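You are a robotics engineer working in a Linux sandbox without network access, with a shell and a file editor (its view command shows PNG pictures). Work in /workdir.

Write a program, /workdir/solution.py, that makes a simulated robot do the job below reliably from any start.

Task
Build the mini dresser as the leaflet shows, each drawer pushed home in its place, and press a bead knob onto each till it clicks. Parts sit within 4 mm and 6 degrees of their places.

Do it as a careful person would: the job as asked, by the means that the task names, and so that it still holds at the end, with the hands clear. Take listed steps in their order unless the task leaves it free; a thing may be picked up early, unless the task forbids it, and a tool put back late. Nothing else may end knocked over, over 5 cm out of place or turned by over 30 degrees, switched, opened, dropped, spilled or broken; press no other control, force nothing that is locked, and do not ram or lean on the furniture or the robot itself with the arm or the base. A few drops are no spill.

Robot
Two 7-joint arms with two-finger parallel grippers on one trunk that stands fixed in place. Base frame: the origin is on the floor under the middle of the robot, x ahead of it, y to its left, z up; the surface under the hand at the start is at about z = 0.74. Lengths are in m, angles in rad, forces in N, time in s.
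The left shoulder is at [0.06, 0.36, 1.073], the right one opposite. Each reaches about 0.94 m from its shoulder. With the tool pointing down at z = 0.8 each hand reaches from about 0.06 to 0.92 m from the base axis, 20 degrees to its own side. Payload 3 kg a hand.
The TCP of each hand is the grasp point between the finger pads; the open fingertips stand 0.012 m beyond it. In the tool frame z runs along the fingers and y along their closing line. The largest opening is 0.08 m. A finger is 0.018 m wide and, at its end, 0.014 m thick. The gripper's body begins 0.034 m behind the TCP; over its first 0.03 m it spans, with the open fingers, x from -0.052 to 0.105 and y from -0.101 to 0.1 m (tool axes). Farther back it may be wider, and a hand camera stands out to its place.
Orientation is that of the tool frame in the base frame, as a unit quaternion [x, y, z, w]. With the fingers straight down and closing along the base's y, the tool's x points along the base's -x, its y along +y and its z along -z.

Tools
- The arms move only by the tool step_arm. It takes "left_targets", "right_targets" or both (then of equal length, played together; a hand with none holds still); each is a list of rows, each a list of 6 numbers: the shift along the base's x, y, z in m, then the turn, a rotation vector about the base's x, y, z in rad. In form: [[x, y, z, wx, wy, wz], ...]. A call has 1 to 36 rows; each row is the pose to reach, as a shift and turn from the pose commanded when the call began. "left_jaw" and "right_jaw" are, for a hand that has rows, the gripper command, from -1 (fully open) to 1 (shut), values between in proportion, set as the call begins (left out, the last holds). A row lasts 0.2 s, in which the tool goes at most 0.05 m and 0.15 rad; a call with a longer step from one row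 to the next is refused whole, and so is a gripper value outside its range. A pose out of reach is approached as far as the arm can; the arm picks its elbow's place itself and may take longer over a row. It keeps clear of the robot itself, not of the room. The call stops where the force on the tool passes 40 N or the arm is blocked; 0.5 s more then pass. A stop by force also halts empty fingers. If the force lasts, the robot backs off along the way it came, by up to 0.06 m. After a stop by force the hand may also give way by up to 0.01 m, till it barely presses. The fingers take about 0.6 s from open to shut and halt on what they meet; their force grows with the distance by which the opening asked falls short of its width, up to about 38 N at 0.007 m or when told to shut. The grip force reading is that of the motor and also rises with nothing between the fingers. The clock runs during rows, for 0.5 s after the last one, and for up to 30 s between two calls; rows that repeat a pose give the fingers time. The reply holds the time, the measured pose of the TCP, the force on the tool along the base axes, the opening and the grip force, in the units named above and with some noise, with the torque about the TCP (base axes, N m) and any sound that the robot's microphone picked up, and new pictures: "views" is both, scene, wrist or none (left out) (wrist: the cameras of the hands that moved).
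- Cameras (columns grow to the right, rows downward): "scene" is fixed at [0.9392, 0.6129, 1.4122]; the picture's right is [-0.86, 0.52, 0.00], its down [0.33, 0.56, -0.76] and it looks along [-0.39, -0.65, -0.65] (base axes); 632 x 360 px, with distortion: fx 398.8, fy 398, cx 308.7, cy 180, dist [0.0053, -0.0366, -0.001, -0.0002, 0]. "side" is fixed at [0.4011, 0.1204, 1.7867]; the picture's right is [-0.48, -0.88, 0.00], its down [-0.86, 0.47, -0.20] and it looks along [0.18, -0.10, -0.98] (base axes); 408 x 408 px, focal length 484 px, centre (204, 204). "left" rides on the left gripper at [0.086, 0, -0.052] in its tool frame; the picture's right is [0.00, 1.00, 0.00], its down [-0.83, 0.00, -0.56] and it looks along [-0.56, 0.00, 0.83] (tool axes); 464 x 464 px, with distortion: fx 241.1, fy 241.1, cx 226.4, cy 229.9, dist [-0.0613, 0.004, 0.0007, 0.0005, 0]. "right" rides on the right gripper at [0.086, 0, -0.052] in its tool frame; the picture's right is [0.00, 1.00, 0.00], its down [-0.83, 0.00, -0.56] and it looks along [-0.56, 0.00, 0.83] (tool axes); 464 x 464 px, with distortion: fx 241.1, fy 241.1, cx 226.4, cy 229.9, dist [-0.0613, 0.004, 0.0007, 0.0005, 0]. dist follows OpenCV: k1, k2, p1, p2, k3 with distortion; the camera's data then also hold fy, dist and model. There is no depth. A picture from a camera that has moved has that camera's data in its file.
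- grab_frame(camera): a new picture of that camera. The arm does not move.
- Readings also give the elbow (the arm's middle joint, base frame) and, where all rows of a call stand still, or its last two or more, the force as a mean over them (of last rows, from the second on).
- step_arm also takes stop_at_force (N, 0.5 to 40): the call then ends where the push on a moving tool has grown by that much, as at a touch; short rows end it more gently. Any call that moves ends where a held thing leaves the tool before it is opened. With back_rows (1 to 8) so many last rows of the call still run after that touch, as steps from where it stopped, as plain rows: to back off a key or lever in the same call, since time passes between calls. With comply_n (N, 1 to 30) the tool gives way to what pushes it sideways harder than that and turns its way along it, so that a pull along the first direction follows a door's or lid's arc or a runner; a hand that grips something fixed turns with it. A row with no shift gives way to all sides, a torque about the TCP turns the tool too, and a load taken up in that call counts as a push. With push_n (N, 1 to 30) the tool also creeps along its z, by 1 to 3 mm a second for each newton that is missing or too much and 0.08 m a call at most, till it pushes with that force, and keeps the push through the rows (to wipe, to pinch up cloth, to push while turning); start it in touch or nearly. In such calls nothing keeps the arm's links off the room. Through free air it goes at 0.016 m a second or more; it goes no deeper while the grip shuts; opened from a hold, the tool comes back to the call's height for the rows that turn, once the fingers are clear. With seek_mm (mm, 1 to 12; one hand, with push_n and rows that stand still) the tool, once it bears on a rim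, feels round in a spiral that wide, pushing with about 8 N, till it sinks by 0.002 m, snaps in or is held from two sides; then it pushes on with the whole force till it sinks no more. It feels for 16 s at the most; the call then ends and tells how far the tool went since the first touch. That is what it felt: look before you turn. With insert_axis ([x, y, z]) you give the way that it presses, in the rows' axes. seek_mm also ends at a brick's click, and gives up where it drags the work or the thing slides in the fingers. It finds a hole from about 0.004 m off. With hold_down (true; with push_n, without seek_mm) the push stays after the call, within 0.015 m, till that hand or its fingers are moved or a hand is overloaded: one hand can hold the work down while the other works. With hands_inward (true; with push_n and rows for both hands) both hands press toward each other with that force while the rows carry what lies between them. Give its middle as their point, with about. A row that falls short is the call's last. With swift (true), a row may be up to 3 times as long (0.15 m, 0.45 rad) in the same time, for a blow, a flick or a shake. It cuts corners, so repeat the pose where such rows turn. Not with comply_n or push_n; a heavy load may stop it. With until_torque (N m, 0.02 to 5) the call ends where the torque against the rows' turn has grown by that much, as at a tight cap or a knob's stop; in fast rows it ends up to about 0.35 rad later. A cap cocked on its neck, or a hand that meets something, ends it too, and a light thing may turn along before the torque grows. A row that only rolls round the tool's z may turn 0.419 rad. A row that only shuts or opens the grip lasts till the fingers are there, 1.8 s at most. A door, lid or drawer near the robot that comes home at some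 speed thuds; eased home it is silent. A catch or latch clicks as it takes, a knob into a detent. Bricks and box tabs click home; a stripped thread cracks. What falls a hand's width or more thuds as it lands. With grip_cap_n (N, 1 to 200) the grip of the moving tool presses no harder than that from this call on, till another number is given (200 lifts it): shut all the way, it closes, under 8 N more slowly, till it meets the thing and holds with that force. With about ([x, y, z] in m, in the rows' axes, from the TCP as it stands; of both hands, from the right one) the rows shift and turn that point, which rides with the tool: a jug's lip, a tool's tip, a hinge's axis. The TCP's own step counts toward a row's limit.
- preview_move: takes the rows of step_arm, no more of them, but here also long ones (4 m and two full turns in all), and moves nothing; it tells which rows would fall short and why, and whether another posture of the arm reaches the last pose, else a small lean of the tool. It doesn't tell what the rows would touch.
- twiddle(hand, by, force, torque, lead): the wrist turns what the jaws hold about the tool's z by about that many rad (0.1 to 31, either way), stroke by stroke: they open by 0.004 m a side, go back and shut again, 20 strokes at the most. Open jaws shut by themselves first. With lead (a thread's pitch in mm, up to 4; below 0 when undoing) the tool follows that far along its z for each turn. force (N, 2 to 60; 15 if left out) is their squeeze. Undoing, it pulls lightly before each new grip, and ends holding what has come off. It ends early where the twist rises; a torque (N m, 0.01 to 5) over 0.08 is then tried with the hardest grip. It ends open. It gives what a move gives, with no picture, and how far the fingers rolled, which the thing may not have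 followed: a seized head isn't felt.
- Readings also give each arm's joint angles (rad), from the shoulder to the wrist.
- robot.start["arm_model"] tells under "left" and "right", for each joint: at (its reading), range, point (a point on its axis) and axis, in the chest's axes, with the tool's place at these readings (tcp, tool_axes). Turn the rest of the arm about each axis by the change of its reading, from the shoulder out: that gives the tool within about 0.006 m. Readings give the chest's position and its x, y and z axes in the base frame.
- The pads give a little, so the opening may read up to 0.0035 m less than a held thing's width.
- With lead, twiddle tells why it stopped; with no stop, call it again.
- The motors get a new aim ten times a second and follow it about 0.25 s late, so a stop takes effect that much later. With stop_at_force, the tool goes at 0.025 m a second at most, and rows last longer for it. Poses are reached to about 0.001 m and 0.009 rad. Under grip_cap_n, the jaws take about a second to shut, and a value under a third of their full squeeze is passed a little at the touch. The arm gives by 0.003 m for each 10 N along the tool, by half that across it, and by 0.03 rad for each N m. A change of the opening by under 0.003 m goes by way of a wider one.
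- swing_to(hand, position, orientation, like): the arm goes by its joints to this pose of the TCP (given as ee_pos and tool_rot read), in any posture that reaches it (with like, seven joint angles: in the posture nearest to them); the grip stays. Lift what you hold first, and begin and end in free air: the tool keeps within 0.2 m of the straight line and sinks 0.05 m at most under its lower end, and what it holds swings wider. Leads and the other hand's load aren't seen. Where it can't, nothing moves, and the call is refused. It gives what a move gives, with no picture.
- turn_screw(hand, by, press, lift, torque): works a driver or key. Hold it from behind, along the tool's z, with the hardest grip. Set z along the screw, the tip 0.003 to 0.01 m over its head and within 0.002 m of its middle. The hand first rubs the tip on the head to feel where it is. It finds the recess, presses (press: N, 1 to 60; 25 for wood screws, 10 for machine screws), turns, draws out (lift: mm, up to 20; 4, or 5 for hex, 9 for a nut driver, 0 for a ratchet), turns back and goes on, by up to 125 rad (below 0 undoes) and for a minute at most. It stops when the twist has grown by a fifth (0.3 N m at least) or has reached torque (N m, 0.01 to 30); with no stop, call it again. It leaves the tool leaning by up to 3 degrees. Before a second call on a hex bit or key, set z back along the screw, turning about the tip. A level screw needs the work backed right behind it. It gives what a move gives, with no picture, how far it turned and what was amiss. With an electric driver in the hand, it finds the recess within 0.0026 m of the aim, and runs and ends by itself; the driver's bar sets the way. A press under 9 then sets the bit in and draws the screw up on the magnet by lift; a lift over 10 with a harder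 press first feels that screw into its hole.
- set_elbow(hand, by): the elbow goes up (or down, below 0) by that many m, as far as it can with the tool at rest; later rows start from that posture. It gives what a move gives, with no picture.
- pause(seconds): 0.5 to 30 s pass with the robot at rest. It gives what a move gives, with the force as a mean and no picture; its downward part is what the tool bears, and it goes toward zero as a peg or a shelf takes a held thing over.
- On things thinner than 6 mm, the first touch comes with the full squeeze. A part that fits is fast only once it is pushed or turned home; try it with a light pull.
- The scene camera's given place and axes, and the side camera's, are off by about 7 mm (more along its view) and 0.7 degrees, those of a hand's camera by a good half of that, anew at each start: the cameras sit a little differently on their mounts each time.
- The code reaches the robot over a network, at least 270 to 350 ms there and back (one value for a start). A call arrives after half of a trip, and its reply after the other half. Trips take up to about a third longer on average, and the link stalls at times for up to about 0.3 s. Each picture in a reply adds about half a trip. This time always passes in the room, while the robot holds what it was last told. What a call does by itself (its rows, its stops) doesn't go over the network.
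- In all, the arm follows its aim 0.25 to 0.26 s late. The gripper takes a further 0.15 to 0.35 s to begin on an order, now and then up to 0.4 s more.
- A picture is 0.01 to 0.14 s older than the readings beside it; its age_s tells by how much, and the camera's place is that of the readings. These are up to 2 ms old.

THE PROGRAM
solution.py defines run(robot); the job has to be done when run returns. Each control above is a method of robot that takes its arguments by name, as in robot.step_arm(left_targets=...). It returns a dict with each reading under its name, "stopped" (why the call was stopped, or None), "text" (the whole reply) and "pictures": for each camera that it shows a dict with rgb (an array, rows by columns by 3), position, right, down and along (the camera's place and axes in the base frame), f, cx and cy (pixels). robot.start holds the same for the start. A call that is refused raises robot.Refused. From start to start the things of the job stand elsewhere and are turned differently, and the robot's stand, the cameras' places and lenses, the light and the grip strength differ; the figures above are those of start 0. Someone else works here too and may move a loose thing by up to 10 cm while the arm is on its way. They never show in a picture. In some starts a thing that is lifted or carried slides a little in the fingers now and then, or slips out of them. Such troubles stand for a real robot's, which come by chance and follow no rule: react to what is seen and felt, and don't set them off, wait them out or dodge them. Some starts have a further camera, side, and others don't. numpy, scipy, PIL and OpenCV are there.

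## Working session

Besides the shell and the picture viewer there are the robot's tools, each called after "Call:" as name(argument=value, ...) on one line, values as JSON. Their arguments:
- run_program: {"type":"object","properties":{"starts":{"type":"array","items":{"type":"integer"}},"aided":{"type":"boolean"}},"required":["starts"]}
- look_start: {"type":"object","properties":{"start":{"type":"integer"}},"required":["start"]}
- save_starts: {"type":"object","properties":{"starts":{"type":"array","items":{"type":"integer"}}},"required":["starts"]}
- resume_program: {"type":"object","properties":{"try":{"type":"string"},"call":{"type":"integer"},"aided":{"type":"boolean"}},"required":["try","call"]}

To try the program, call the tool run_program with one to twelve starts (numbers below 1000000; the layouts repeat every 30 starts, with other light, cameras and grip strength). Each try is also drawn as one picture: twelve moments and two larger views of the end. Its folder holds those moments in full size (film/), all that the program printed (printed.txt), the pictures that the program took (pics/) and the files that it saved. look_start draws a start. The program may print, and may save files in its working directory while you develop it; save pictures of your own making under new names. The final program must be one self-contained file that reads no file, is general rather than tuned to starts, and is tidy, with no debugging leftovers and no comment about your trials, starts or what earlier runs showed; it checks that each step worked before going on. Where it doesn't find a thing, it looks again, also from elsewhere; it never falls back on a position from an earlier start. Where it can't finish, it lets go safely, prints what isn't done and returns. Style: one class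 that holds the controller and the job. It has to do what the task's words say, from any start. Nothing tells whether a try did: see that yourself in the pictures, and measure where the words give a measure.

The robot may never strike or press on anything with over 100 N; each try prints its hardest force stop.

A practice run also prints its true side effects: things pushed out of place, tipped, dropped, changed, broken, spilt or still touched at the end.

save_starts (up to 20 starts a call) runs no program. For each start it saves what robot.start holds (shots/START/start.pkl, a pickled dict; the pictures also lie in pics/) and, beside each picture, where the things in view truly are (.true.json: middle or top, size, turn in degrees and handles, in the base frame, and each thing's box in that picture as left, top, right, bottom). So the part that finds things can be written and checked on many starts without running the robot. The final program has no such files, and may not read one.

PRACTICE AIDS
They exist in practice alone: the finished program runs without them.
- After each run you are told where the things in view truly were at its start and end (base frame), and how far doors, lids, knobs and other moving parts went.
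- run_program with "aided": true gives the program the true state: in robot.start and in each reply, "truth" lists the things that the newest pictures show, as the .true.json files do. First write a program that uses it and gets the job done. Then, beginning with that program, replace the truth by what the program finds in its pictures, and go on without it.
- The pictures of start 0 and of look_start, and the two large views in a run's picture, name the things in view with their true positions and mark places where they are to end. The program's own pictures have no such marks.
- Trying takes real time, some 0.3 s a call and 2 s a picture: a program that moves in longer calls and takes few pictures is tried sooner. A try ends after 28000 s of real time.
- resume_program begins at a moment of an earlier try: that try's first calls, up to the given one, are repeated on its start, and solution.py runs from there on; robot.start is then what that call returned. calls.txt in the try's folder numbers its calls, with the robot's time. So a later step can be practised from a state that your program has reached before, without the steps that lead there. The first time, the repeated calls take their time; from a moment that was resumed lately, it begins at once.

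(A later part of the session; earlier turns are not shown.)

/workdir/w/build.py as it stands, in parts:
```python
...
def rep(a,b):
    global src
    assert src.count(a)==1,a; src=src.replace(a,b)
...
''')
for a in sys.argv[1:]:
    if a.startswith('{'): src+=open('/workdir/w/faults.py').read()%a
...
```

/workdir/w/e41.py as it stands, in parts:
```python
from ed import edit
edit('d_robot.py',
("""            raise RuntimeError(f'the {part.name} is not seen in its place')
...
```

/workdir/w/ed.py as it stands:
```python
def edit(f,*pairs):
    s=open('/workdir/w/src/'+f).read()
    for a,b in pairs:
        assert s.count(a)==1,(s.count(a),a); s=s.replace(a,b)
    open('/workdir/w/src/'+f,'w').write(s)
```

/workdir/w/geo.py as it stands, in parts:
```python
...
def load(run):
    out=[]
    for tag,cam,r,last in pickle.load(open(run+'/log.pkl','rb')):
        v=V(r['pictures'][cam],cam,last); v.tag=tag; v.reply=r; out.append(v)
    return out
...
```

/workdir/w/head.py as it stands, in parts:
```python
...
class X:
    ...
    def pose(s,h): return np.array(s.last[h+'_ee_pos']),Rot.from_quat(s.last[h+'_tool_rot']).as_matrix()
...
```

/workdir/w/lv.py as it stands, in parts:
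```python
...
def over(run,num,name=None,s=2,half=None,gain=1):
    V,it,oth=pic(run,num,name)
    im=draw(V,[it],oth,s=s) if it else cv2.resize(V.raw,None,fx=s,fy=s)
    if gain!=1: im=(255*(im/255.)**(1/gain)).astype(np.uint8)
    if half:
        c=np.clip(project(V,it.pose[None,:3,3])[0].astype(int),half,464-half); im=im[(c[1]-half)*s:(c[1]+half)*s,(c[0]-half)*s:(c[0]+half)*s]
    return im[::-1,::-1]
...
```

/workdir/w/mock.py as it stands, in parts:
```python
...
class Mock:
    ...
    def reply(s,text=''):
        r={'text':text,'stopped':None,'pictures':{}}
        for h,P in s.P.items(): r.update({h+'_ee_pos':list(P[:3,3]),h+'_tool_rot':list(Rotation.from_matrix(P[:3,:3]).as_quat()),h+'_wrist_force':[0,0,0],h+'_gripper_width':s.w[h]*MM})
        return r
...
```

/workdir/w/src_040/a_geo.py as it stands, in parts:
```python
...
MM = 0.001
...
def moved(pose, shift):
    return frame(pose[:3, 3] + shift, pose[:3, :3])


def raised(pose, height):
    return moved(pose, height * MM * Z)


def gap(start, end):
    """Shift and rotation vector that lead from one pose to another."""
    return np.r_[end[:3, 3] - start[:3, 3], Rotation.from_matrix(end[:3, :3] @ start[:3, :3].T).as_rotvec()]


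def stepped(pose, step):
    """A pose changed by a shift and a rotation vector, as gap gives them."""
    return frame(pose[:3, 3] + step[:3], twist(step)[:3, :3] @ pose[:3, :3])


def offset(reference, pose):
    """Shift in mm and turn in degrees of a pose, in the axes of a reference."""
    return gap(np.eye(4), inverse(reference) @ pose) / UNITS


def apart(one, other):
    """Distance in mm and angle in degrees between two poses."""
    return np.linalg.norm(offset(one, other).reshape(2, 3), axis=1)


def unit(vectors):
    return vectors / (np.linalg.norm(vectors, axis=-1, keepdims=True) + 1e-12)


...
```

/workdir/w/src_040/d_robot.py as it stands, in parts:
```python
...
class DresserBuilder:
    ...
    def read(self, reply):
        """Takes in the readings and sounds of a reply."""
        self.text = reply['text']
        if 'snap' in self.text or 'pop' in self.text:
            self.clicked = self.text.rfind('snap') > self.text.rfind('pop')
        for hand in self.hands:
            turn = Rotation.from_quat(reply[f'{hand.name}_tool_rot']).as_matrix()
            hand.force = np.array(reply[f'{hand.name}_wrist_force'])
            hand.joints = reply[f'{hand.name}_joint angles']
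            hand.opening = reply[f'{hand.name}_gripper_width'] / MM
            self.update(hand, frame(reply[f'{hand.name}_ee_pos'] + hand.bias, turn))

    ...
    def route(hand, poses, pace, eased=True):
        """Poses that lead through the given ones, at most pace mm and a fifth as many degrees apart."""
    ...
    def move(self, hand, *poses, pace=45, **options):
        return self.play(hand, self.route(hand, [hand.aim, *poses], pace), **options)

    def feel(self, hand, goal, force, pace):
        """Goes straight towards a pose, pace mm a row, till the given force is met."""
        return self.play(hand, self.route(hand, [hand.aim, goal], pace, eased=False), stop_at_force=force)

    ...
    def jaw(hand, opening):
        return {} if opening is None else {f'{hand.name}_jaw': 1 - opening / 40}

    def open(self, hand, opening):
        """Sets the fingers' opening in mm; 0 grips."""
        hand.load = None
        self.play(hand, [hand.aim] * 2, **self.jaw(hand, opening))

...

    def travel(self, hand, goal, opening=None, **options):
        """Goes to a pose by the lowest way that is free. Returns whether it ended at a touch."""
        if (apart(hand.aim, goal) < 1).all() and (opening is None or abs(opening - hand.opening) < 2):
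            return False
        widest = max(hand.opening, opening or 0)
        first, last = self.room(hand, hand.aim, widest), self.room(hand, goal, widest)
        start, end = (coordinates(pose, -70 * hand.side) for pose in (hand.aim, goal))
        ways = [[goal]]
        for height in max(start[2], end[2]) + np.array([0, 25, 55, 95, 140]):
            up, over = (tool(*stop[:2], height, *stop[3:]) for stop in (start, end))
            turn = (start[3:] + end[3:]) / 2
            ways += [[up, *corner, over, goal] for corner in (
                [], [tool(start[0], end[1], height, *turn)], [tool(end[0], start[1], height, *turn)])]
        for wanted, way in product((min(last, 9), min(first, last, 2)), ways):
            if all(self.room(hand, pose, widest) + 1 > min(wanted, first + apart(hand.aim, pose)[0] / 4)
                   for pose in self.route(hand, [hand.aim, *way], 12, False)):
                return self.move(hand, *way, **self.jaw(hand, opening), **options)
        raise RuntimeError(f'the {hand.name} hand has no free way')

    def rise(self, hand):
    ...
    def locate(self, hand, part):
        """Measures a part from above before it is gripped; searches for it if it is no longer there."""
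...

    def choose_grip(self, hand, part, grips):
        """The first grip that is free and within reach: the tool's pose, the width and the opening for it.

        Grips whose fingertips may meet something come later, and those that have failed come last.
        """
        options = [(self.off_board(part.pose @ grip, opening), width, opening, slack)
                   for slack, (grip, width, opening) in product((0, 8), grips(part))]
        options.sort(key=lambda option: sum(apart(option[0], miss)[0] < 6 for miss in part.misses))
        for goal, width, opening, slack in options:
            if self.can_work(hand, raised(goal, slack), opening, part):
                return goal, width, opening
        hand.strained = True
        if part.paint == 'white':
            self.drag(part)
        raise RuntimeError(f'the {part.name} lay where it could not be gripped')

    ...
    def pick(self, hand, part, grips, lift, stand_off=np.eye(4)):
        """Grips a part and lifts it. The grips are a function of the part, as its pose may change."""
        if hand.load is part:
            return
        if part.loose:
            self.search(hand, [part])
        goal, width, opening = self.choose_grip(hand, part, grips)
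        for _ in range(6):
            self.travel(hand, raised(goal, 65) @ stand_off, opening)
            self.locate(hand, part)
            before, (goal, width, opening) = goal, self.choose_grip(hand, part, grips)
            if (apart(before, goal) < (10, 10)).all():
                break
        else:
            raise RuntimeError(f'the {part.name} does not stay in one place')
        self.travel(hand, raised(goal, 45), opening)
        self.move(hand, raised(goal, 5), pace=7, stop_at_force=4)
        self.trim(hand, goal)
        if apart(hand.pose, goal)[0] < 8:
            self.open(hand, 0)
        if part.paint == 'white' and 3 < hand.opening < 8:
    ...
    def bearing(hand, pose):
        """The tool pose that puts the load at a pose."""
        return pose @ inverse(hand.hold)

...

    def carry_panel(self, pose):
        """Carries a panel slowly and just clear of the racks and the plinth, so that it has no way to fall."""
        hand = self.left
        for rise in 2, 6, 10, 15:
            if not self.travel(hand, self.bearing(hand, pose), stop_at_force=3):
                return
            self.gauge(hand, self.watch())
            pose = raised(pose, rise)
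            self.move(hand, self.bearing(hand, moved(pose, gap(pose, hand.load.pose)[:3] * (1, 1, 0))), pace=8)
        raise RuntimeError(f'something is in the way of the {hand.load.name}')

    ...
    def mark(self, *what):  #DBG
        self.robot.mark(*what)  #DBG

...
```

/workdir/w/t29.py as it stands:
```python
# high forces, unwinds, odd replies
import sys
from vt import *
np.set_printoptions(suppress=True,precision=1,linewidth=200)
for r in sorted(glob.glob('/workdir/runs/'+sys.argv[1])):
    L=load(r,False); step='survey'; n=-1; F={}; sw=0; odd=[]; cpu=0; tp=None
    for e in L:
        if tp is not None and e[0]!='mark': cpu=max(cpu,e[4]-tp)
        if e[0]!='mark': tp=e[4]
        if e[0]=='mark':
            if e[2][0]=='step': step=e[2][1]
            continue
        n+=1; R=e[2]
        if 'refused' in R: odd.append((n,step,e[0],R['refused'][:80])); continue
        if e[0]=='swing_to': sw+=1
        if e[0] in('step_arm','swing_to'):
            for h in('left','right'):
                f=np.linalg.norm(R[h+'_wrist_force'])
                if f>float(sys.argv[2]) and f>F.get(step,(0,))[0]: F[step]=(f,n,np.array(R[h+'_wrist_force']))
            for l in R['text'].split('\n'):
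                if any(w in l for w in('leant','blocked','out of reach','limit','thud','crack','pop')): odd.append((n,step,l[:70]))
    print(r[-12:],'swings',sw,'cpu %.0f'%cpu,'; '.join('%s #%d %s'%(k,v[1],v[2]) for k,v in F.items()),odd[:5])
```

```bash
cd /workdir/runs/040_start258; awk '{print $1,$2,$4}' calls.txt | sed -n '228,300p' | awk '{printf "%s:%s ", $1, substr($3,1,1)}'; echo; python - <<'EOF'
import glob,json,numpy as np,cv2,os
fs=sorted(glob.glob('pics/*_right.json'),key=lambda f:int(os.path.basename(f).split('_')[0]))
k=[f for f in fs if int(os.path.basename(f).split('_')[0])>270][:14]
for f in k: j=json.load(open(f)); print(f,j['position'],np.round(j['along'],2))
EOF
```

```text
228:p 229:p 230:s 231:g 232:p 233:s 234:g 235:p 236:s 237:g 238:p 239:s 240:g 241:p 242:s 243:g 244:p 245:s 246:g 247:p 248:p 249:s 250:g 251:p 252:s 253:g 254:p 255:s 256:g 257:p 258:s 259:g 260:p 261:s 262:g 263:p 264:s 265:g 266:p 267:p 268:s 269:g 270:p 271:s 272:g 273:p 274:s 275:g 276:p 277:s 278:g 279:p 280:s 281:g 282:p 283:s 284:g 285:p 286:p 287:s 288:g 289:p 290:s 291:g 292:p 293:s 294:g 295:p 296:s 297:g 298:p 299:s 300:g 
pics/271_right.json [0.4123, -0.2441, 0.9124] [ 0.05  0.48 -0.88]
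pics/274_right.json [0.3768, -0.1576, 0.8995] [ 0.46 -0.06 -0.88]
pics/277_right.json [0.4122, -0.2444, 0.9113] [ 0.05  0.48 -0.88]
pics/280_right.json [0.3768, -0.1577, 0.8988] [ 0.47 -0.06 -0.88]
pics/284_right.json [0.4111, -0.2435, 0.9119] [ 0.06  0.48 -0.88]
pics/288_right.json [0.3779, -0.157, 0.9007] [ 0.45 -0.06 -0.89]
pics/291_right.json [0.4115, -0.2451, 0.9111] [ 0.06  0.48 -0.87]
pics/294_right.json [0.3776, -0.1578, 0.8995] [ 0.46 -0.06 -0.89]
pics/297_right.json [0.4111, -0.2449, 0.9123] [ 0.06  0.48 -0.88]
pics/301_right.json [0.3765, -0.158, 0.8995] [ 0.46 -0.06 -0.88]
pics/304_right.json [0.4115, -0.2449, 0.9125] [ 0.06  0.48 -0.88]
pics/308_right.json [0.3769, -0.1582, 0.9004] [ 0.46 -0.06 -0.89]
pics/311_right.json [0.4121, -0.2445, 0.9112] [ 0.05  0.48 -0.87]
pics/315_right.json [0.3775, -0.1579, 0.8996] [ 0.46 -0.05 -0.89]
```

```bash
cd /workdir/runs/040_start258/pics; python - <<'EOF'
import cv2,numpy as np,json
r=lambda n:cv2.imread(n+'.png')
cv2.imwrite('/workdir/w/a.png',np.hstack([r(n) for n in('271_right','274_right')]))
EOF
```

```text
(no output)
```

View /workdir/w/a.png

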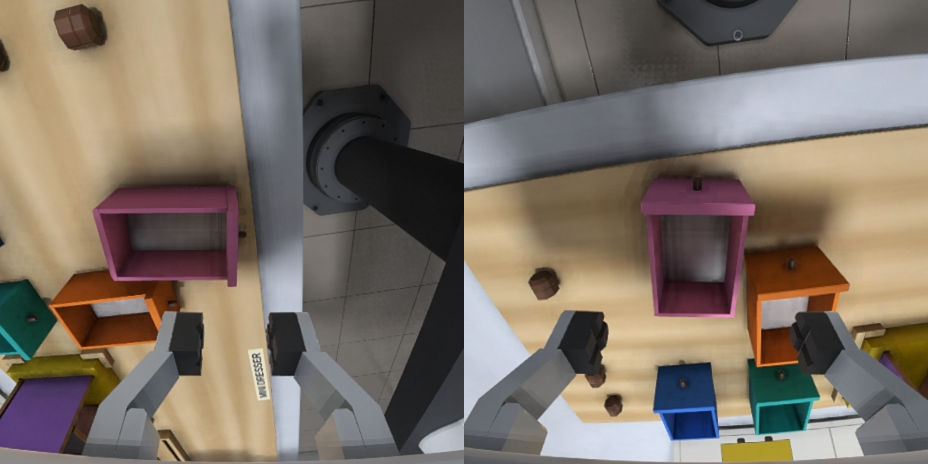

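```bash
cd /workdir/w; cat > e42.py <<'EOF'
from ed import edit
edit('d_robot.py',
("""            hand.force = np.array(reply[f'{hand.name}_wrist_force'])
""","""            hand.force = np.array(reply[f'{hand.name}_wrist_force'])
            hand.torque = np.array(reply[f'{hand.name}_ft_torque'])
"""),
('''    def travel(self, hand, goal, opening=None, **options):
        """Goes to a pose by the lowest way that is free. Returns whether it ended at a touch."""
        if (apart(hand.aim, goal) < 1).all() and (opening is None or abs(opening - hand.opening) < 2):
            return False
        widest''','''    def free_way(self, hand, goal, opening=None):
        """The corners and the end of the lowest free way to a pose."""
        widest'''),
('''                return self.move(hand, *way, **self.jaw(hand, opening), **options)
        raise RuntimeError(f'the {hand.name} hand has no free way')
''','''                return way
        raise RuntimeError(f'the {hand.name} hand has no free way')

    def travel(self, hand, goal, opening=None):
        """Goes to a pose by a free way, and sets the fingers' opening on the way."""
        if (apart(hand.aim, goal) > 1).any() or opening and abs(opening - hand.opening) > 2:
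            self.move(hand, *self.free_way(hand, goal, opening), **self.jaw(hand, opening))
'''),
('''    def choose_grip(self, hand, part, grips):
        """The first grip that is free and within reach: the tool's pose, the width and the opening for it.

        Grips whose fingertips may meet something come later, and those that have failed come last.
        """
''','''    def choose_grip(self, hand, part, grips, kept=None):
        """The first grip that is free and within reach: the tool's pose, the width and the opening for it.

        A grip to be kept comes first, those whose fingertips may meet something later, and those that failed last.
        """
'''),
('''        options.sort(key=lambda option: sum(apart''','''        options.sort(key=lambda option: kept is None or (apart(option[0], kept) > 10).any())
        options.sort(key=lambda option: sum(apart'''),
('''        for _ in range(6):
            self.travel(hand, raised(goal, 65) @ stand_off, opening)
            self.locate(hand, part)
            before, (goal, width, opening) = goal, self.choose_grip(hand, part, grips)
            if (apart(before, goal) < (10, 10)).all():
''','''        for count in range(6):
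            self.travel(hand, raised(goal, 65) @ stand_off, opening)
            self.locate(hand, part)
            before, (goal, width, opening) = goal, self.choose_grip(hand, part, grips, goal if count else None)
            if (apart(before, goal) < 10).all():
'''),
('''    def carry_panel(self, pose):
        """Carries a panel slowly and just clear of the racks and the plinth, so that it has no way to fall."""
        hand = self.left
        for rise in 2, 6, 10, 15:
            if not self.travel(hand, self.bearing(hand, pose), stop_at_force=3):
                return
''','''    def advance_panel(self, goal):
        """Carries a panel a short way. Returns whether it got there; if its foot catches, it is eased back."""
        hand = self.left
        ahead = unit(gap(hand.aim, goal)[:3] * (1, 1, 0))
        if not self.feel(hand, goal, 3, 5) and hand.torque @ np.cross(Z, ahead) < 0.07:
            return True
        for _ in range(8):
            self.mark('caught', hand.load.name, offset(self.plinth.pose, hand.pose)[:3], hand.torque * 100, hand.opening)  #DBG
            self.feel(hand, moved(hand.aim, (2 * Z - 5 * ahead) * MM), 3, 3)
            if hand.torque @ np.cross(Z, ahead) < 0.03:
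                break
        return False

    def carry_panel(self, pose):
        """Carries a panel slowly and low; if it sinks in the fingers and catches, it is measured anew and lifted."""
        hand = self.left
        for rise in 2, 6, 10, 15:
            way = self.free_way(hand, self.bearing(hand, pose))
            if all(self.advance_panel(stop) for stop in self.route(hand, [hand.aim, *way], 20, eased=False)):
                return
'''),
)
s=open('build.py').read()
s=s.replace("for a in sys.argv[1:]:","""if 'sink' in sys.argv:
    rep("        ahead = unit(gap(hand.aim, goal)[:3] * (1, 1, 0))\\n", '''        ahead = unit(gap(hand.aim, goal)[:3] * (1, 1, 0))
        part = hand.load
        if not hasattr(part, 'sink'):
            rng = np.random.default_rng(int(abs(hand.pose[0, 3]) * 1e7))
            part.sink = {'back': rng.uniform(0, 150), 'right': rng.uniform(88, 125), 'middle': rng.choice([rng.uniform(88, 125), 166]), 'left': rng.choice([rng.uniform(88, 125), 166, 213])}[part.name.split()[0]], rng.uniform(0, 5)
        y0, y1 = (offset(self.plinth.pose, p @ hand.hold)[1] for p in (hand.aim, goal))
        if part.sink and y1 < part.sink[0]:
            self.feel(hand, stepped(hand.aim, gap(hand.aim, goal) * np.clip((part.sink[0] - y0) / (y1 - y0), 0.05, 0.95)), 3, 5)
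            self.mark('inject', part.name, part.sink)
            self.open(hand, 6); self.move(hand, raised(hand.aim, part.sink[1])); self.open(hand, 0); hand.load, part.sink = part, None
''')
    rep(", (self.slide_shelf, 'shelf'), (self.fit_top, 'top'):", ",:")
for a in sys.argv[1:]:""")
open('build.py','w').write(s)
EOF
python e42.py; grep -n "travel(.*stop_at\|= self.travel\|if self.travel\|not self.travel" src/d_robot.py; grep -n "ft_torque\|wrist_force" fast.py mock.py | head -5; python build.py sink carcass
```

```text
fast.py:21:        for h,P in s.P.items(): r.update({h+'_ee_pos':list(P[:3,3]),h+'_tool_rot':list(Rotation.from_matrix(P[:3,:3]).as_quat()),h+'_wrist_force':[0,0,0],h+'_gripper_width':s.w[h]*MM,h+'_joint angles':list(s.q[h]),h+'_elbow':list(arm.fk(h,s.q[h])[2][3])})
mock.py:17:        for h,P in s.P.items(): r.update({h+'_ee_pos':list(P[:3,3]),h+'_tool_rot':list(Rotation.from_matrix(P[:3,:3]).as_quat()),h+'_wrist_force':[0,0,0],h+'_gripper_width':s.w[h]*MM})
1581 lines
```

```bash
cd /workdir/w; sed -i "s/h+'_wrist_force':\[0,0,0\],/h+'_wrist_force':[0,0,0],h+'_ft_torque':[0,0,0],/" fast.py mock.py; grep -n "for step, kind in" -A4 ../solution.py
```

```text
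1509:        for step, kind in (self.stand_panel, 'panel'),:
1510-            for part in self.parts(kind):
1511-                if not self.add(step, part):
1512-                    return
1513-        return
```

Call:
run_program(starts=[268,223,238,242,251,254])

```text
start 268: the program ran to its end; ended at 317 s after 205 calls; force stops 0; side effects: none; picture: runs/041_start268/film.png
truly, at the start (base frame, m): side panel middle [0.61, 0.282, 0.805], turned 0.0 degrees; middle panel middle [0.61, 0.235, 0.805], turned 0.0 degrees; side panel middle [0.61, 0.188, 0.805], turned -180.0 degrees; wide panel middle [0.52, 0.235, 0.805], turned -90.0 degrees; card shelf middle [0.6, 0.38, 0.759], turned -90.0 degrees; card shelf middle [0.475, 0.38, 0.759], turned -90.0 degrees; dresser top middle [0.434, 0.114, 0.761], turned -75.0 degrees; card drawer middle [0.468, -0.2, 0.769], turned -90.0 degrees; card drawer middle [0.593, -0.11, 0.769], turned -90.0 degrees; card drawer middle [0.468, -0.11, 0.769], turned -90.0 degrees; card drawer middle [0.593, -0.2, 0.769], turned -90.0 degrees; bead knob middle [0.612, -0.29, 0.756], turned -90.0 degrees; bead knob middle [0.552, -0.29, 0.756], turned -90.0 degrees; bead knob middle [0.492, -0.29, 0.756], turned -90.0 degrees; bead knob middle [0.432, -0.29, 0.756], turned -90.0 degrees; grooved plinth middle [0.585, 0.045, 0.757], turned -90.0 degrees
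truly, at the end (base frame, m): side panel middle [0.579, 0.102, 0.809], turned 0.0 degrees; middle panel middle [0.579, 0.045, 0.809], turned 0.0 degrees; side panel middle [0.58, -0.013, 0.809], turned 180.0 degrees; wide panel middle [0.626, 0.044, 0.809], turned -90.0 degrees; card shelf middle [0.6, 0.38, 0.759], turned -90.0 degrees; card shelf middle [0.475, 0.38, 0.759], turned -90.0 degrees; dresser top middle [0.434, 0.114, 0.761], turned -75.0 degrees; card drawer middle [0.468, -0.2, 0.769], turned -90.0 degrees; card drawer middle [0.593, -0.11, 0.769], turned -90.0 degrees; card drawer middle [0.468, -0.11, 0.769], turned -90.0 degrees; card drawer middle [0.593, -0.2, 0.769], turned -90.0 degrees; bead knob middle [0.612, -0.29, 0.756], turned -90.0 degrees; bead knob middle [0.552, -0.29, 0.756], turned -90.0 degrees; bead knob middle [0.492, -0.29, 0.756], turned -90.0 degrees; bead knob middle [0.432, -0.29, 0.756], turned -90.0 degrees; mini dresser board middle [0.515, 0.045, 0.75], turned -90.0 degrees
Not done: right shelf, left shelf, top, pink drawer, teal drawer, orange drawer, blue drawer, pink knob, teal knob, orange knob, blue knob

start 223: the program ran to its end; ended at 1429 s after 1167 calls; force stops 0; side effects: none; picture: runs/041_start223/film.png
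truly, at the start (base frame, m): side panel middle [0.61, 0.182, 0.805], turned 0.0 degrees; middle panel middle [0.61, 0.135, 0.805], turned 0.0 degrees; side panel middle [0.61, 0.088, 0.805], turned -180.0 degrees; wide panel middle [0.52, 0.135, 0.805], turned -90.0 degrees; card shelf middle [0.6, 0.28, 0.759], turned -90.0 degrees; card shelf middle [0.475, 0.28, 0.759], turned -90.0 degrees; dresser top middle [0.422, 0.135, 0.761], turned -90.0 degrees; card drawer middle [0.468, -0.3, 0.769], turned -90.0 degrees; card drawer middle [0.593, -0.21, 0.769], turned -90.0 degrees; card drawer middle [0.468, -0.21, 0.769], turned -90.0 degrees; card drawer middle [0.593, -0.3, 0.769], turned -90.0 degrees; bead knob middle [0.611, -0.39, 0.756], turned -90.0 degrees; bead knob middle [0.551, -0.39, 0.756], turned -90.0 degrees; bead knob middle [0.491, -0.39, 0.756], turned -90.0 degrees; bead knob middle [0.431, -0.39, 0.756], turned -90.0 degrees; grooved plinth middle [0.585, -0.055, 0.757], turned -90.0 degrees
truly, at the end (base frame, m): side panel middle [0.579, 0.001, 0.809], turned 0.0 degrees; middle panel middle [0.58, -0.057, 0.809], turned 0.0 degrees; side panel middle [0.58, -0.115, 0.809], turned -180.0 degrees; wide panel middle [0.626, -0.057, 0.809], turned -90.0 degrees; card shelf middle [0.6, 0.278, 0.759], turned -90.0 degrees; card shelf middle [0.475, 0.278, 0.759], turned -90.0 degrees; dresser top middle [0.422, 0.133, 0.761], turned -90.0 degrees; card drawer middle [0.468, -0.302, 0.769], turned -90.0 degrees; card drawer middle [0.593, -0.212, 0.769], turned -90.0 degrees; card drawer middle [0.468, -0.212, 0.769], turned -90.0 degrees; card drawer middle [0.593, -0.302, 0.769], turned -90.0 degrees; bead knob middle [0.611, -0.392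, 0.756], turned -90.0 degrees; bead knob middle [0.551, -0.392, 0.756], turned -90.0 degrees; bead knob middle [0.431, -0.392, 0.756], turned -90.0 degrees; mini dresser board middle [0.515, -0.057, 0.75], turned -90.0 degrees; grooved plinth middle [0.585, -0.057, 0.757], turned -90.0 degrees
back panel: the back panel is not home
back panel: the back panel is not home
back panel: the back panel is not home
back panel: the back panel does not go into its groove
back panel: the back panel does not go into its groove
back panel: the back panel does not go into its groove
Not done: right shelf, left shelf, top, pink drawer, teal drawer, orange drawer, blue drawer, pink knob, teal knob, orange knob, blue knob

start 238: the program ran to its end; ended at 332 s after 213 calls; force stops 0; side effects: none; picture: runs/041_start238/film.png
truly, at the start (base frame, m): side panel middle [0.61, 0.282, 0.805], turned 0.0 degrees; middle panel middle [0.61, 0.235, 0.805], turned 0.0 degrees; side panel middle [0.61, 0.188, 0.805], turned -180.0 degrees; wide panel middle [0.52, 0.235, 0.805], turned -90.0 degrees; card shelf middle [0.6, 0.38, 0.759], turned -90.0 degrees; card shelf middle [0.475, 0.38, 0.759], turned -90.0 degrees; dresser top middle [0.434, 0.114, 0.761], turned -75.0 degrees; card drawer middle [0.468, -0.2, 0.769], turned -90.0 degrees; card drawer middle [0.593, -0.11, 0.769], turned -90.0 degrees; card drawer middle [0.468, -0.11, 0.769], turned -90.0 degrees; card drawer middle [0.593, -0.2, 0.769], turned -90.0 degrees; bead knob middle [0.612, -0.29, 0.756], turned -90.0 degrees; bead knob middle [0.552, -0.29, 0.756], turned -90.0 degrees; bead knob middle [0.492, -0.29, 0.756], turned -90.0 degrees; bead knob middle [0.432, -0.29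, 0.756], turned -90.0 degrees; mini dresser leaflet middle [0.811, 0.044, 0.873], turned -93.0 degrees
truly, at the end (base frame, m): side panel middle [0.581, 0.103, 0.809], turned 0.0 degrees; middle panel middle [0.581, 0.045, 0.809], turned 0.0 degrees; side panel middle [0.581, -0.013, 0.809], turned 180.0 degrees; wide panel middle [0.627, 0.045, 0.809], turned -90.0 degrees; card shelf middle [0.6, 0.38, 0.759], turned -90.0 degrees; card shelf middle [0.475, 0.38, 0.759], turned -90.0 degrees; dresser top middle [0.434, 0.114, 0.761], turned -75.0 degrees; card drawer middle [0.468, -0.2, 0.769], turned -90.0 degrees; card drawer middle [0.593, -0.11, 0.769], turned -90.0 degrees; card drawer middle [0.468, -0.11, 0.769], turned -90.0 degrees; card drawer middle [0.593, -0.2, 0.769], turned -90.0 degrees; bead knob middle [0.612, -0.29, 0.756], turned -90.0 degrees; bead knob middle [0.552, -0.29, 0.756], turned -90.0 degrees; bead knob middle [0.492, -0.29, 0.756], turned -90.0 degrees; bead knob middle [0.432, -0.29, 0.756], turned -90.0 degrees; mini dresser board middle [0.515, 0.045, 0.75], turned -90.0 degrees
Not done: right shelf, left shelf, top, pink drawer, teal drawer, orange drawer, blue drawer, pink knob, teal knob, orange knob, blue knob

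start 242: the program ran to its end; ended at 325 s after 212 calls; force stops 0; side effects: none; picture: runs/041_start242/film.png
truly, at the start (base frame, m): side panel middle [0.56, 0.282, 0.805], turned 0.0 degrees; middle panel middle [0.56, 0.235, 0.805], turned 0.0 degrees; side panel middle [0.56, 0.188, 0.805], turned -180.0 degrees; wide panel middle [0.47, 0.235, 0.805], turned -90.0 degrees; card shelf middle [0.55, 0.38, 0.759], turned -90.0 degrees; card shelf middle [0.425, 0.38, 0.759], turned -90.0 degrees; dresser top middle [0.338, 0.125, 0.761], turned 87.0 degrees; card drawer middle [0.418, -0.2, 0.769], turned -90.0 degrees; card drawer middle [0.543, -0.11, 0.769], turned -90.0 degrees; card drawer middle [0.418, -0.11, 0.769], turned -90.0 degrees; card drawer middle [0.543, -0.2, 0.769], turned -90.0 degrees; bead knob middle [0.561, -0.29, 0.756], turned -90.0 degrees; bead knob middle [0.501, -0.29, 0.756], turned -90.0 degrees; bead knob middle [0.441, -0.29, 0.756], turned -90.0 degrees; bead knob middle [0.381, -0.29, 0.756], turned -90.0 degrees; mini dresser board middle [0.465, 0.045, 0.75], turned -90.0 degrees
truly, at the end (base frame, m): side panel middle [0.529, 0.103, 0.809], turned 0.0 degrees; middle panel middle [0.529, 0.045, 0.809], turned 0.0 degrees; side panel middle [0.529, -0.013, 0.809], turned -180.0 degrees; wide panel middle [0.576, 0.045, 0.809], turned -90.0 degrees; card shelf middle [0.55, 0.38, 0.759], turned -90.0 degrees; card shelf middle [0.425, 0.38, 0.759], turned -90.0 degrees; dresser top middle [0.338, 0.125, 0.761], turned 87.0 degrees; card drawer middle [0.418, -0.2, 0.769], turned -90.0 degrees; card drawer middle [0.543, -0.11, 0.769], turned -90.0 degrees; card drawer middle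 [0.418, -0.11, 0.769], turned -90.0 degrees; card drawer middle [0.543, -0.2, 0.769], turned -90.0 degrees; bead knob middle [0.561, -0.29, 0.756], turned -90.0 degrees; bead knob middle [0.501, -0.29, 0.756], turned -90.0 degrees; bead knob middle [0.441, -0.29, 0.756], turned -90.0 degrees; bead knob middle [0.381, -0.29, 0.756], turned -90.0 degrees; mini dresser board middle [0.465, 0.045, 0.75], turned -90.0 degrees
Not done: right shelf, left shelf, top, pink drawer, teal drawer, orange drawer, blue drawer, pink knob, teal knob, orange knob, blue knob

start 251: the program ran to its end; ended at 348 s after 224 calls; force stops 0; side effects: none; picture: runs/041_start251/film.png
truly, at the start (base frame, m): side panel middle [0.76, 0.332, 0.805], turned 0.0 degrees; middle panel middle [0.76, 0.285, 0.805], turned 0.0 degrees; side panel middle [0.76, 0.238, 0.805], turned -180.0 degrees; wide panel middle [0.67, 0.285, 0.805], turned -90.0 degrees; card shelf middle [0.75, 0.43, 0.759], turned -90.0 degrees; card shelf middle [0.625, 0.43, 0.759], turned -90.0 degrees; dresser top middle [0.545, 0.229, 0.761], turned 78.0 degrees; card drawer middle [0.618, -0.15, 0.769], turned -90.0 degrees; card drawer middle [0.743, -0.06, 0.769], turned -90.0 degrees; card drawer middle [0.618, -0.06, 0.769], turned -90.0 degrees; card drawer middle [0.743, -0.15, 0.769], turned -90.0 degrees; bead knob middle [0.762, -0.24, 0.756], turned -90.0 degrees; bead knob middle [0.702, -0.24, 0.756], turned -90.0 degrees; bead knob middle [0.642, -0.24, 0.756], turned -90.0 degrees; bead knob middle [0.582, -0.24, 0.756], turned -90.0 degrees; mini dresser board middle [0.665, 0.095, 0.75], turned -90.0 degrees
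truly, at the end (base frame, m): side panel middle [0.73, 0.153, 0.809], turned 0.0 degrees; middle panel middle [0.729, 0.095, 0.809], turned 0.0 degrees; side panel middle [0.73, 0.037, 0.809], turned 180.0 degrees; wide panel middle [0.776, 0.096, 0.809], turned -90.0 degrees; card shelf middle [0.75, 0.43, 0.759], turned -90.0 degrees; card shelf middle [0.625, 0.43, 0.759], turned -90.0 degrees; dresser top middle [0.545, 0.229, 0.761], turned 78.0 degrees; card drawer middle [0.618, -0.15, 0.769], turned -90.0 degrees; card drawer middle [0.743, -0.06, 0.769], turned -90.0 degrees; card drawer middle [0.618, -0.06, 0.769], turned -90.0 degrees; card drawer middle [0.743, -0.15, 0.769], turned -90.0 degrees; bead knob middle [0.762, -0.24, 0.756], turned -90.0 degrees; bead knob middle [0.702, -0.24, 0.756], turned -90.0 degrees; bead knob middle [0.642, -0.24, 0.756], turned -90.0 degrees; bead knob middle [0.582, -0.24, 0.756], turned -90.0 degrees; mini dresser board middle [0.665, 0.095, 0.75], turned -90.0 degrees
Not done: right shelf, left shelf, top, pink drawer, teal drawer, orange drawer, blue drawer, pink knob, teal knob, orange knob, blue knob

start 254: the program ran to its end; ended at 371 s after 235 calls; force stops 0; side effects: none; picture: runs/041_start254/film.png
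truly, at the start (base frame, m): side panel middle [0.61, 0.232, 0.805], turned 0.0 degrees; middle panel middle [0.61, 0.185, 0.805], turned 0.0 degrees; side panel middle [0.61, 0.138, 0.805], turned -180.0 degrees; wide panel middle [0.52, 0.185, 0.805], turned -90.0 degrees; card shelf middle [0.6, 0.33, 0.759], turned -90.0 degrees; card shelf middle [0.475, 0.33, 0.759], turned -90.0 degrees; dresser top middle [0.422, 0.185, 0.761], turned -90.0 degrees; card drawer middle [0.468, -0.25, 0.769], turned -90.0 degrees; card drawer middle [0.593, -0.16, 0.769], turned -90.0 degrees; card drawer middle [0.468, -0.16, 0.769], turned -90.0 degrees; card drawer middle [0.593, -0.25, 0.769], turned -90.0 degrees; bead knob middle [0.612, -0.34, 0.756], turned -90.0 degrees; bead knob middle [0.552, -0.34, 0.756], turned -90.0 degrees; bead knob middle [0.492, -0.34, 0.756], turned -90.0 degrees; bead knob middle [0.432, -0.34, 0.756], turned -90.0 degrees; grooved plinth middle [0.585, -0.005, 0.757], turned -90.0 degrees
truly, at the end (base frame, m): side panel middle [0.58, 0.053, 0.809], turned 0.0 degrees; middle panel middle [0.581, -0.005, 0.809], turned 0.0 degrees; side panel middle [0.581, -0.063, 0.809], turned 180.0 degrees; wide panel middle [0.627, -0.005, 0.809], turned -90.0 degrees; card shelf middle [0.6, 0.33, 0.759], turned -90.0 degrees; card shelf middle [0.475, 0.33, 0.759], turned -90.0 degrees; dresser top middle [0.422, 0.185, 0.761], turned -90.0 degrees; card drawer middle [0.468, -0.25, 0.769], turned -90.0 degrees; card drawer middle [0.593, -0.16, 0.769], turned -90.0 degrees; card drawer middle [0.468, -0.16, 0.769], turned -90.0 degrees; card drawer middle [0.593, -0.25, 0.769], turned -90.0 degrees; bead knob middle [0.612, -0.34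, 0.756], turned -90.0 degrees; bead knob middle [0.552, -0.34, 0.756], turned -90.0 degrees; bead knob middle [0.492, -0.34, 0.756], turned -90.0 degrees; bead knob middle [0.432, -0.34, 0.756], turned -90.0 degrees; mini dresser board middle [0.515, -0.005, 0.75], turned -90.0 degrees
back panel: the back panel slipped out of the fingers
Not done: right shelf, left shelf, top, pink drawer, teal drawer, orange drawer, blue drawer, pink knob, teal knob, orange knob, blue knob
```

```bash
cd /workdir/w; python lv.py 041_start223 'back panel' | grep -v -e creep -e 'fit back' | cut -c1-110 | awk '/step|setback/{n=0} n++<7' | head -70; python t29.py '041*' 8 | cut -c1-200
```

```text
#28 step back panel 0
   inject back panel [78.6 2.5]
   caught back panel [-63.5 108.7 100.9] [-4.0 1.0 -1.0] 4.80
   slid back panel [-9.8 -0.4 -18.8 0.5 -7.7 -0.0]
   slid back panel [-8.4 -0.7 -19.7 0.2 -6.8 -0.0]
   lower back panel [-0.2 0.2 12.2 -0.1 0.3 0.1] [0.7 -0.4 -0.3]
   lower back panel [2.8 0.7 7.8 -0.2 0.6 0.2] [0.8 1.9 0.7]
   setback back panel the back panel is not home
#91 step back panel 1
   slid back panel [-2.3 -0.7 2.2 0.2 3.1 0.0]
   lower back panel [0.7 -0.5 11.0 0.2 0.3 -0.1] [-0.7 0.7 0.8]
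   lower back panel [2.3 0.0 2.9 0.1 0.2 -0.2] [3.7 0.4 0.4]
   slid back panel [-3.5 -0.7 2.3 0.1 3.5 0.0]
   lower back panel [0.2 -0.2 12.9 0.0 -0.0 0.1] [0.0 -0.7 -0.7]
   lower back panel [0.4 0.1 4.0 0.1 0.1 -0.0] [-0.2 0.3 -1.6]
   setback back panel the back panel is not home
#197 step back panel 2
   caught back panel [42.2 16.0 99.0] [13.0 8.0 1.0] 4.60
   caught back panel [41.8 20.1 99.9] [3.0 1.0 0.0] 4.60
   slid back panel [-2.5 -0.7 1.2 0.2 3.0 0.0]
   slid back panel [-2.7 -0.7 1.8 0.2 4.6 0.0]
   lower back panel [0.8 -0.2 5.1 0.1 -0.1 -0.1] [0.0 0.1 0.6]
   slid back panel [-3.4 -0.6 1.5 0.3 2.7 -0.0]
   setback back panel the back panel is not home
#277 step back panel 3
   caught back panel [42.0 18.1 98.9] [2.0 -2.0 1.0] 4.60
   slid back panel [-2.2 -0.7 0.7 0.1 3.5 -0.0]
   slid back panel [-2.7 -0.7 2.2 0.2 3.6 -0.0]
   lower back panel [1.4 -0.0 5.7 -0.1 0.0 -0.0] [0.0 -0.5 -0.4]
   slid back panel [-3.7 -0.7 1.6 0.2 2.5 -0.0]
   lower back panel [-0.7 -0.4 11.2 0.1 0.9 0.3] [0.4 -0.4 -1.0]
   setback back panel the back panel does not go into its groove
#514 step back panel 4
   fit plinth 0.40 v[75] seat [0.0 0.0 0.0 0.0 0.0 0.0] 
   slid back panel [-7.3 -0.7 9.6 0.0 15.6 -0.0]
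   lower back panel [-0.7 0.3 12.9 -0.2 0.2 -0.4] [-0.2 0.6 -0.3]
   lower back panel [0.5 0.5 6.5 -0.6 0.5 -0.3] [0.8 1.2 -0.5]
   slid back panel [-9.9 -0.8 12.7 -0.1 19.4 -0.0]
   lower back panel [0.3 0.0 10.0 -0.0 0.3 -0.1] [0.1 0.3 0.5]
   setback back panel the back panel does not go into its groove
#737 step back panel 5
   slid back panel [-11.7 -0.6 15.6 0.2 21.7 -0.0]
   lower back panel [-1.3 -0.7 13.7 -0.2 -0.2 0.2] [-0.5 -0.7 0.3]
   slid back panel [-11.2 -0.6 14.1 0.2 21.0 -0.0]
   lower back panel [0.4 0.2 13.4 0.1 -0.3 0.1] [0.3 -0.1 0.5]
   slid back panel [-11.2 -0.6 15.4 0.2 21.6 -0.0]
   lower back panel [-0.1 -0.8 13.3 -0.2 -0.3 0.3] [-0.1 0.3 0.1]
   setback back panel the back panel does not go into its groove
#903 step back panel 6
   slid back panel [-9.0 -0.6 12.2 0.2 20.4 -0.0]
   lower back panel [-1.5 -0.2 12.3 -0.1 -0.0 -0.2] [-0.2 -0.2 -0.3]
   slid back panel [-12.4 -0.7 11.0 0.1 21.2 -0.0]
   lower back panel [0.3 0.6 9.5 0.1 0.2 -0.3] [1.0 0.5 1.3]
   fit plinth 0.39 v[135] seat [0.0 0.0 0.0 0.0 0.0 0.0] 
   slid back panel [-11.3 -0.6 16.2 0.3 21.5 -0.0]
041_start223 swings 0 cpu 2 back panel #429 [-0.7  3.   9.7] []
041_start238 swings 0 cpu 2  []
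041_start242 swings 0 cpu 2  []
041_start251 swings 0 cpu 2  []
041_start254 swings 0 cpu 2  []
041_start268 swings 0 cpu 2  []
```

```bash
cd /workdir/w; for s in 268 254; do python lv.py 041_start$s 'panel' | grep -E 'inject|caught|slid|setback' | cut -c1-90 | sed 's/ panel//'; done | head -60
```

```text
   inject back [80.0 4.0]
   caught back [-64.7 109.0 101.8] [-1.0 -2.0 1.0] 4.50
   slid back [-8.5 -0.2 -19.8 0.3 -7.5 0.0]
   slid back [-7.0 -0.4 -20.8 0.1 -6.5 -0.0]
   inject right [91.1 2.9]
   caught right [-31.3 88.4 99.8] [-1.0 1.0 2.0] 4.30
   slid right [-3.2 0.9 -24.5 0.2 -0.8 0.0]
   slid right [-2.1 0.6 -26.4 0.2 -0.1 0.0]
   inject middle [112.3 1.6]
   caught middle [-31.4 100.8 99.4] [2.0 10.0 -3.0] 4.40
   slid middle [-1.7 1.1 -24.9 0.5 -0.7 0.0]
   slid middle [-1.5 0.8 -25.1 0.4 -0.7 -0.0]
   inject left [93.8 2.0]
   caught left [-24.9 81.5 100.0] [1.0 1.0 4.0] 4.50
   slid left [-0.7 2.0 -24.2 1.7 -0.3 0.1]
   slid left [-0.2 1.7 -25.8 1.4 -0.3 0.1]
   caught back [-64.8 206.2 98.4] [2.0 2.0 -2.0] 4.80
   slid back [5.4 -0.0 -15.6 -0.0 -0.9 -0.0]
   inject back [138.8 4.7]
   setback back the back panel slipped out of the fingers
   slid back [6.5 0.0 7.7 0.1 7.4 -0.0]
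   inject right [96.3 1.0]
   caught right [-30.9 90.2 100.1] [-2.0 -2.0 2.0] 4.20
   slid right [-1.4 0.4 -25.3 0.3 0.2 -0.0]
   slid right [-1.3 0.1 -25.4 0.1 0.3 0.0]
   inject middle [111.6 0.3]
   caught middle [-31.4 76.5 98.1] [29.0 6.0 -8.0] 4.50
   caught middle [-30.5 81.3 99.5] [11.0 0.0 -2.0] 4.70
   slid middle [-1.1 1.3 -23.1 1.5 0.2 -0.1]
   slid middle [-0.8 0.8 -24.0 0.8 0.8 -0.1]
   inject left [166.0 4.4]
   caught left [-5.0 162.0 101.7] [1.0 3.0 3.0] 4.60
   slid left [-2.4 2.1 -27.8 2.0 -0.2 0.0]
   slid left [-2.6 1.3 -27.5 1.3 -0.2 0.0]
   slid left [-2.6 1.1 -27.7 1.1 -0.2 0.0]
```

```bash
cd /workdir/w; python lv.py 041_start223 'back panel' -f | grep -v -e creep -e 'fit plinth' | cut -c1-100 | sed 's/ back panel//' | grep -v 'fit 0.[0-3]' | head -48;  python - <<'EOF'
from lv import *
r='041_start223'
ims=[cv2.resize(over(r,n,'back panel',s=3,half=h,gain=1.5),(500,500),interpolation=cv2.INTER_AREA) for n,h in ((18,170),(19,85),(20,170),(21,85))]
cv2.imwrite('a.png',np.hstack(ims)[...,::-1])
EOF
```

```text
#28 step 0
   fit 0.81 v[15] at [-64.4 188.7 38.3 0.1 0.2 89.8] 
   inject [78.6 2.5]
   caught [-63.5 108.7 100.9] [-4.0 1.0 -1.0] 4.80
   fit 0.57 v[16, 17] seat [73.8 104.2 6.0 0.7 -7.7 -0.2] 
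   fit 0.59 v[16, 17] seat [74.9 104.2 5.8 0.7 -4.5 -0.2] 
   fit 0.63 v[16, 17] seat [73.9 104.3 3.8 0.7 -5.3 -0.2] 
   fit 0.52 v[16, 17] seat [76.6 104.3 4.0 0.6 0.1 -0.2] 
   fit 0.57 v[16, 17] seat [75.8 104.3 2.5 0.7 -0.4 -0.2] 
   fit 0.61 v[16, 17] seat [74.5 104.3 1.5 0.7 -2.4 -0.2] 
   fit 0.60 v[16, 17] seat [74.5 104.3 1.4 0.7 -2.4 -0.2] 
   fit 0.44 v[16, 17] seat [74.1 104.1 9.8 0.5 -11.5 -0.2] 
   fit 0.44 v[16, 17] seat [74.0 104.1 9.8 0.5 -11.5 -0.2] 
   fit 0.58 v[16, 17] seat [73.8 104.2 4.9 0.7 -6.6 -0.1] 
   fit 0.58 v[16, 17] seat [73.7 104.2 4.8 0.7 -6.6 -0.1] 
   fit 0.64 v[16, 17] seat [76.5 104.2 3.0 0.6 -6.8 -0.1] 
   fit 0.61 v[16, 17] seat [73.9 104.2 3.8 0.7 -5.3 -0.1] 
   fit 0.51 v[16, 17] seat [78.8 104.2 -2.3 0.6 -13.8 -0.2] 
   fit 0.55 v[16, 17] seat [79.3 104.2 -2.6 0.5 -13.3 -0.2] 
   fit 0.54 v[16, 17] seat [73.7 104.3 5.3 0.7 -4.4 -0.2] 
   fit 0.64 v[16, 17] seat [73.9 104.3 3.8 0.7 -5.3 -0.2] 
   fit 0.48 v[16, 17] seat [75.2 104.3 5.9 0.7 1.6 -0.2] 
   fit 0.56 v[16, 17] seat [75.8 104.4 2.5 0.7 -0.4 -0.2] 
   fit 0.47 v[16, 17] seat [75.5 104.4 4.1 0.7 3.8 -0.2] 
   fit 0.53 v[16, 17] seat [76.5 104.4 1.0 0.7 1.8 -0.2] 
   fit 0.47 v[16, 17] seat [78.5 104.5 -1.5 0.7 6.2 -0.2] 
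   fit 0.48 v[16, 17] seat [77.4 104.5 -3.9 0.7 5.9 -0.2] 
   slid [-9.8 -0.4 -18.8 0.5 -7.7 -0.0]
   fit 0.68 v[18, 19] seat [-12.3 0.8 20.6 -0.1 1.0 -0.4] 
   slid [-8.4 -0.7 -19.7 0.2 -6.8 -0.0]
   lower [-0.2 0.2 12.2 -0.1 0.3 0.1] [0.7 -0.4 -0.3]
   lower [2.8 0.7 7.8 -0.2 0.6 0.2] [0.8 1.9 0.7]
   lower [7.2 0.7 1.8 -0.5 0.7 0.2] [-0.3 3.4 2.2]
   fit 0.57 v[20, 21] seat [5.8 -0.3 2.6 0.3 2.6 0.2] 
   setback the back panel is not home
#91 step 1
   fit 0.80 v[22] seat [5.7 0.1 2.6 1.5 2.6 0.7] 
   fit 0.73 v[23, 24] seat [-15.1 -0.8 22.5 0.0 3.2 -0.9] 
   slid [-2.3 -0.7 2.2 0.2 3.1 0.0]
   lower [0.7 -0.5 11.0 0.2 0.3 -0.1] [-0.7 0.7 0.8]
   lower [2.3 0.0 2.9 0.1 0.2 -0.2] [3.7 0.4 0.4]
   fit 0.75 v[25, 26] seat [-1.5 1.1 22.2 0.0 0.5 -0.6] 
   slid [-3.5 -0.7 2.3 0.1 3.5 0.0]
   lower [0.2 -0.2 12.9 0.0 -0.0 0.1] [0.0 -0.7 -0.7]
   lower [0.4 0.1 4.0 0.1 0.1 -0.0] [-0.2 0.3 -1.6]
   fit 0.69 v[27, 28] seat [0.2 0.3 23.4 0.2 -0.2 0.2] 
   slid [-3.4 -0.7 2.6 0.2 3.4 -0.0]
   lower [0.8 -1.8 13.0 0.2 0.5 0.2] [0.1 0.2 1.2]
```

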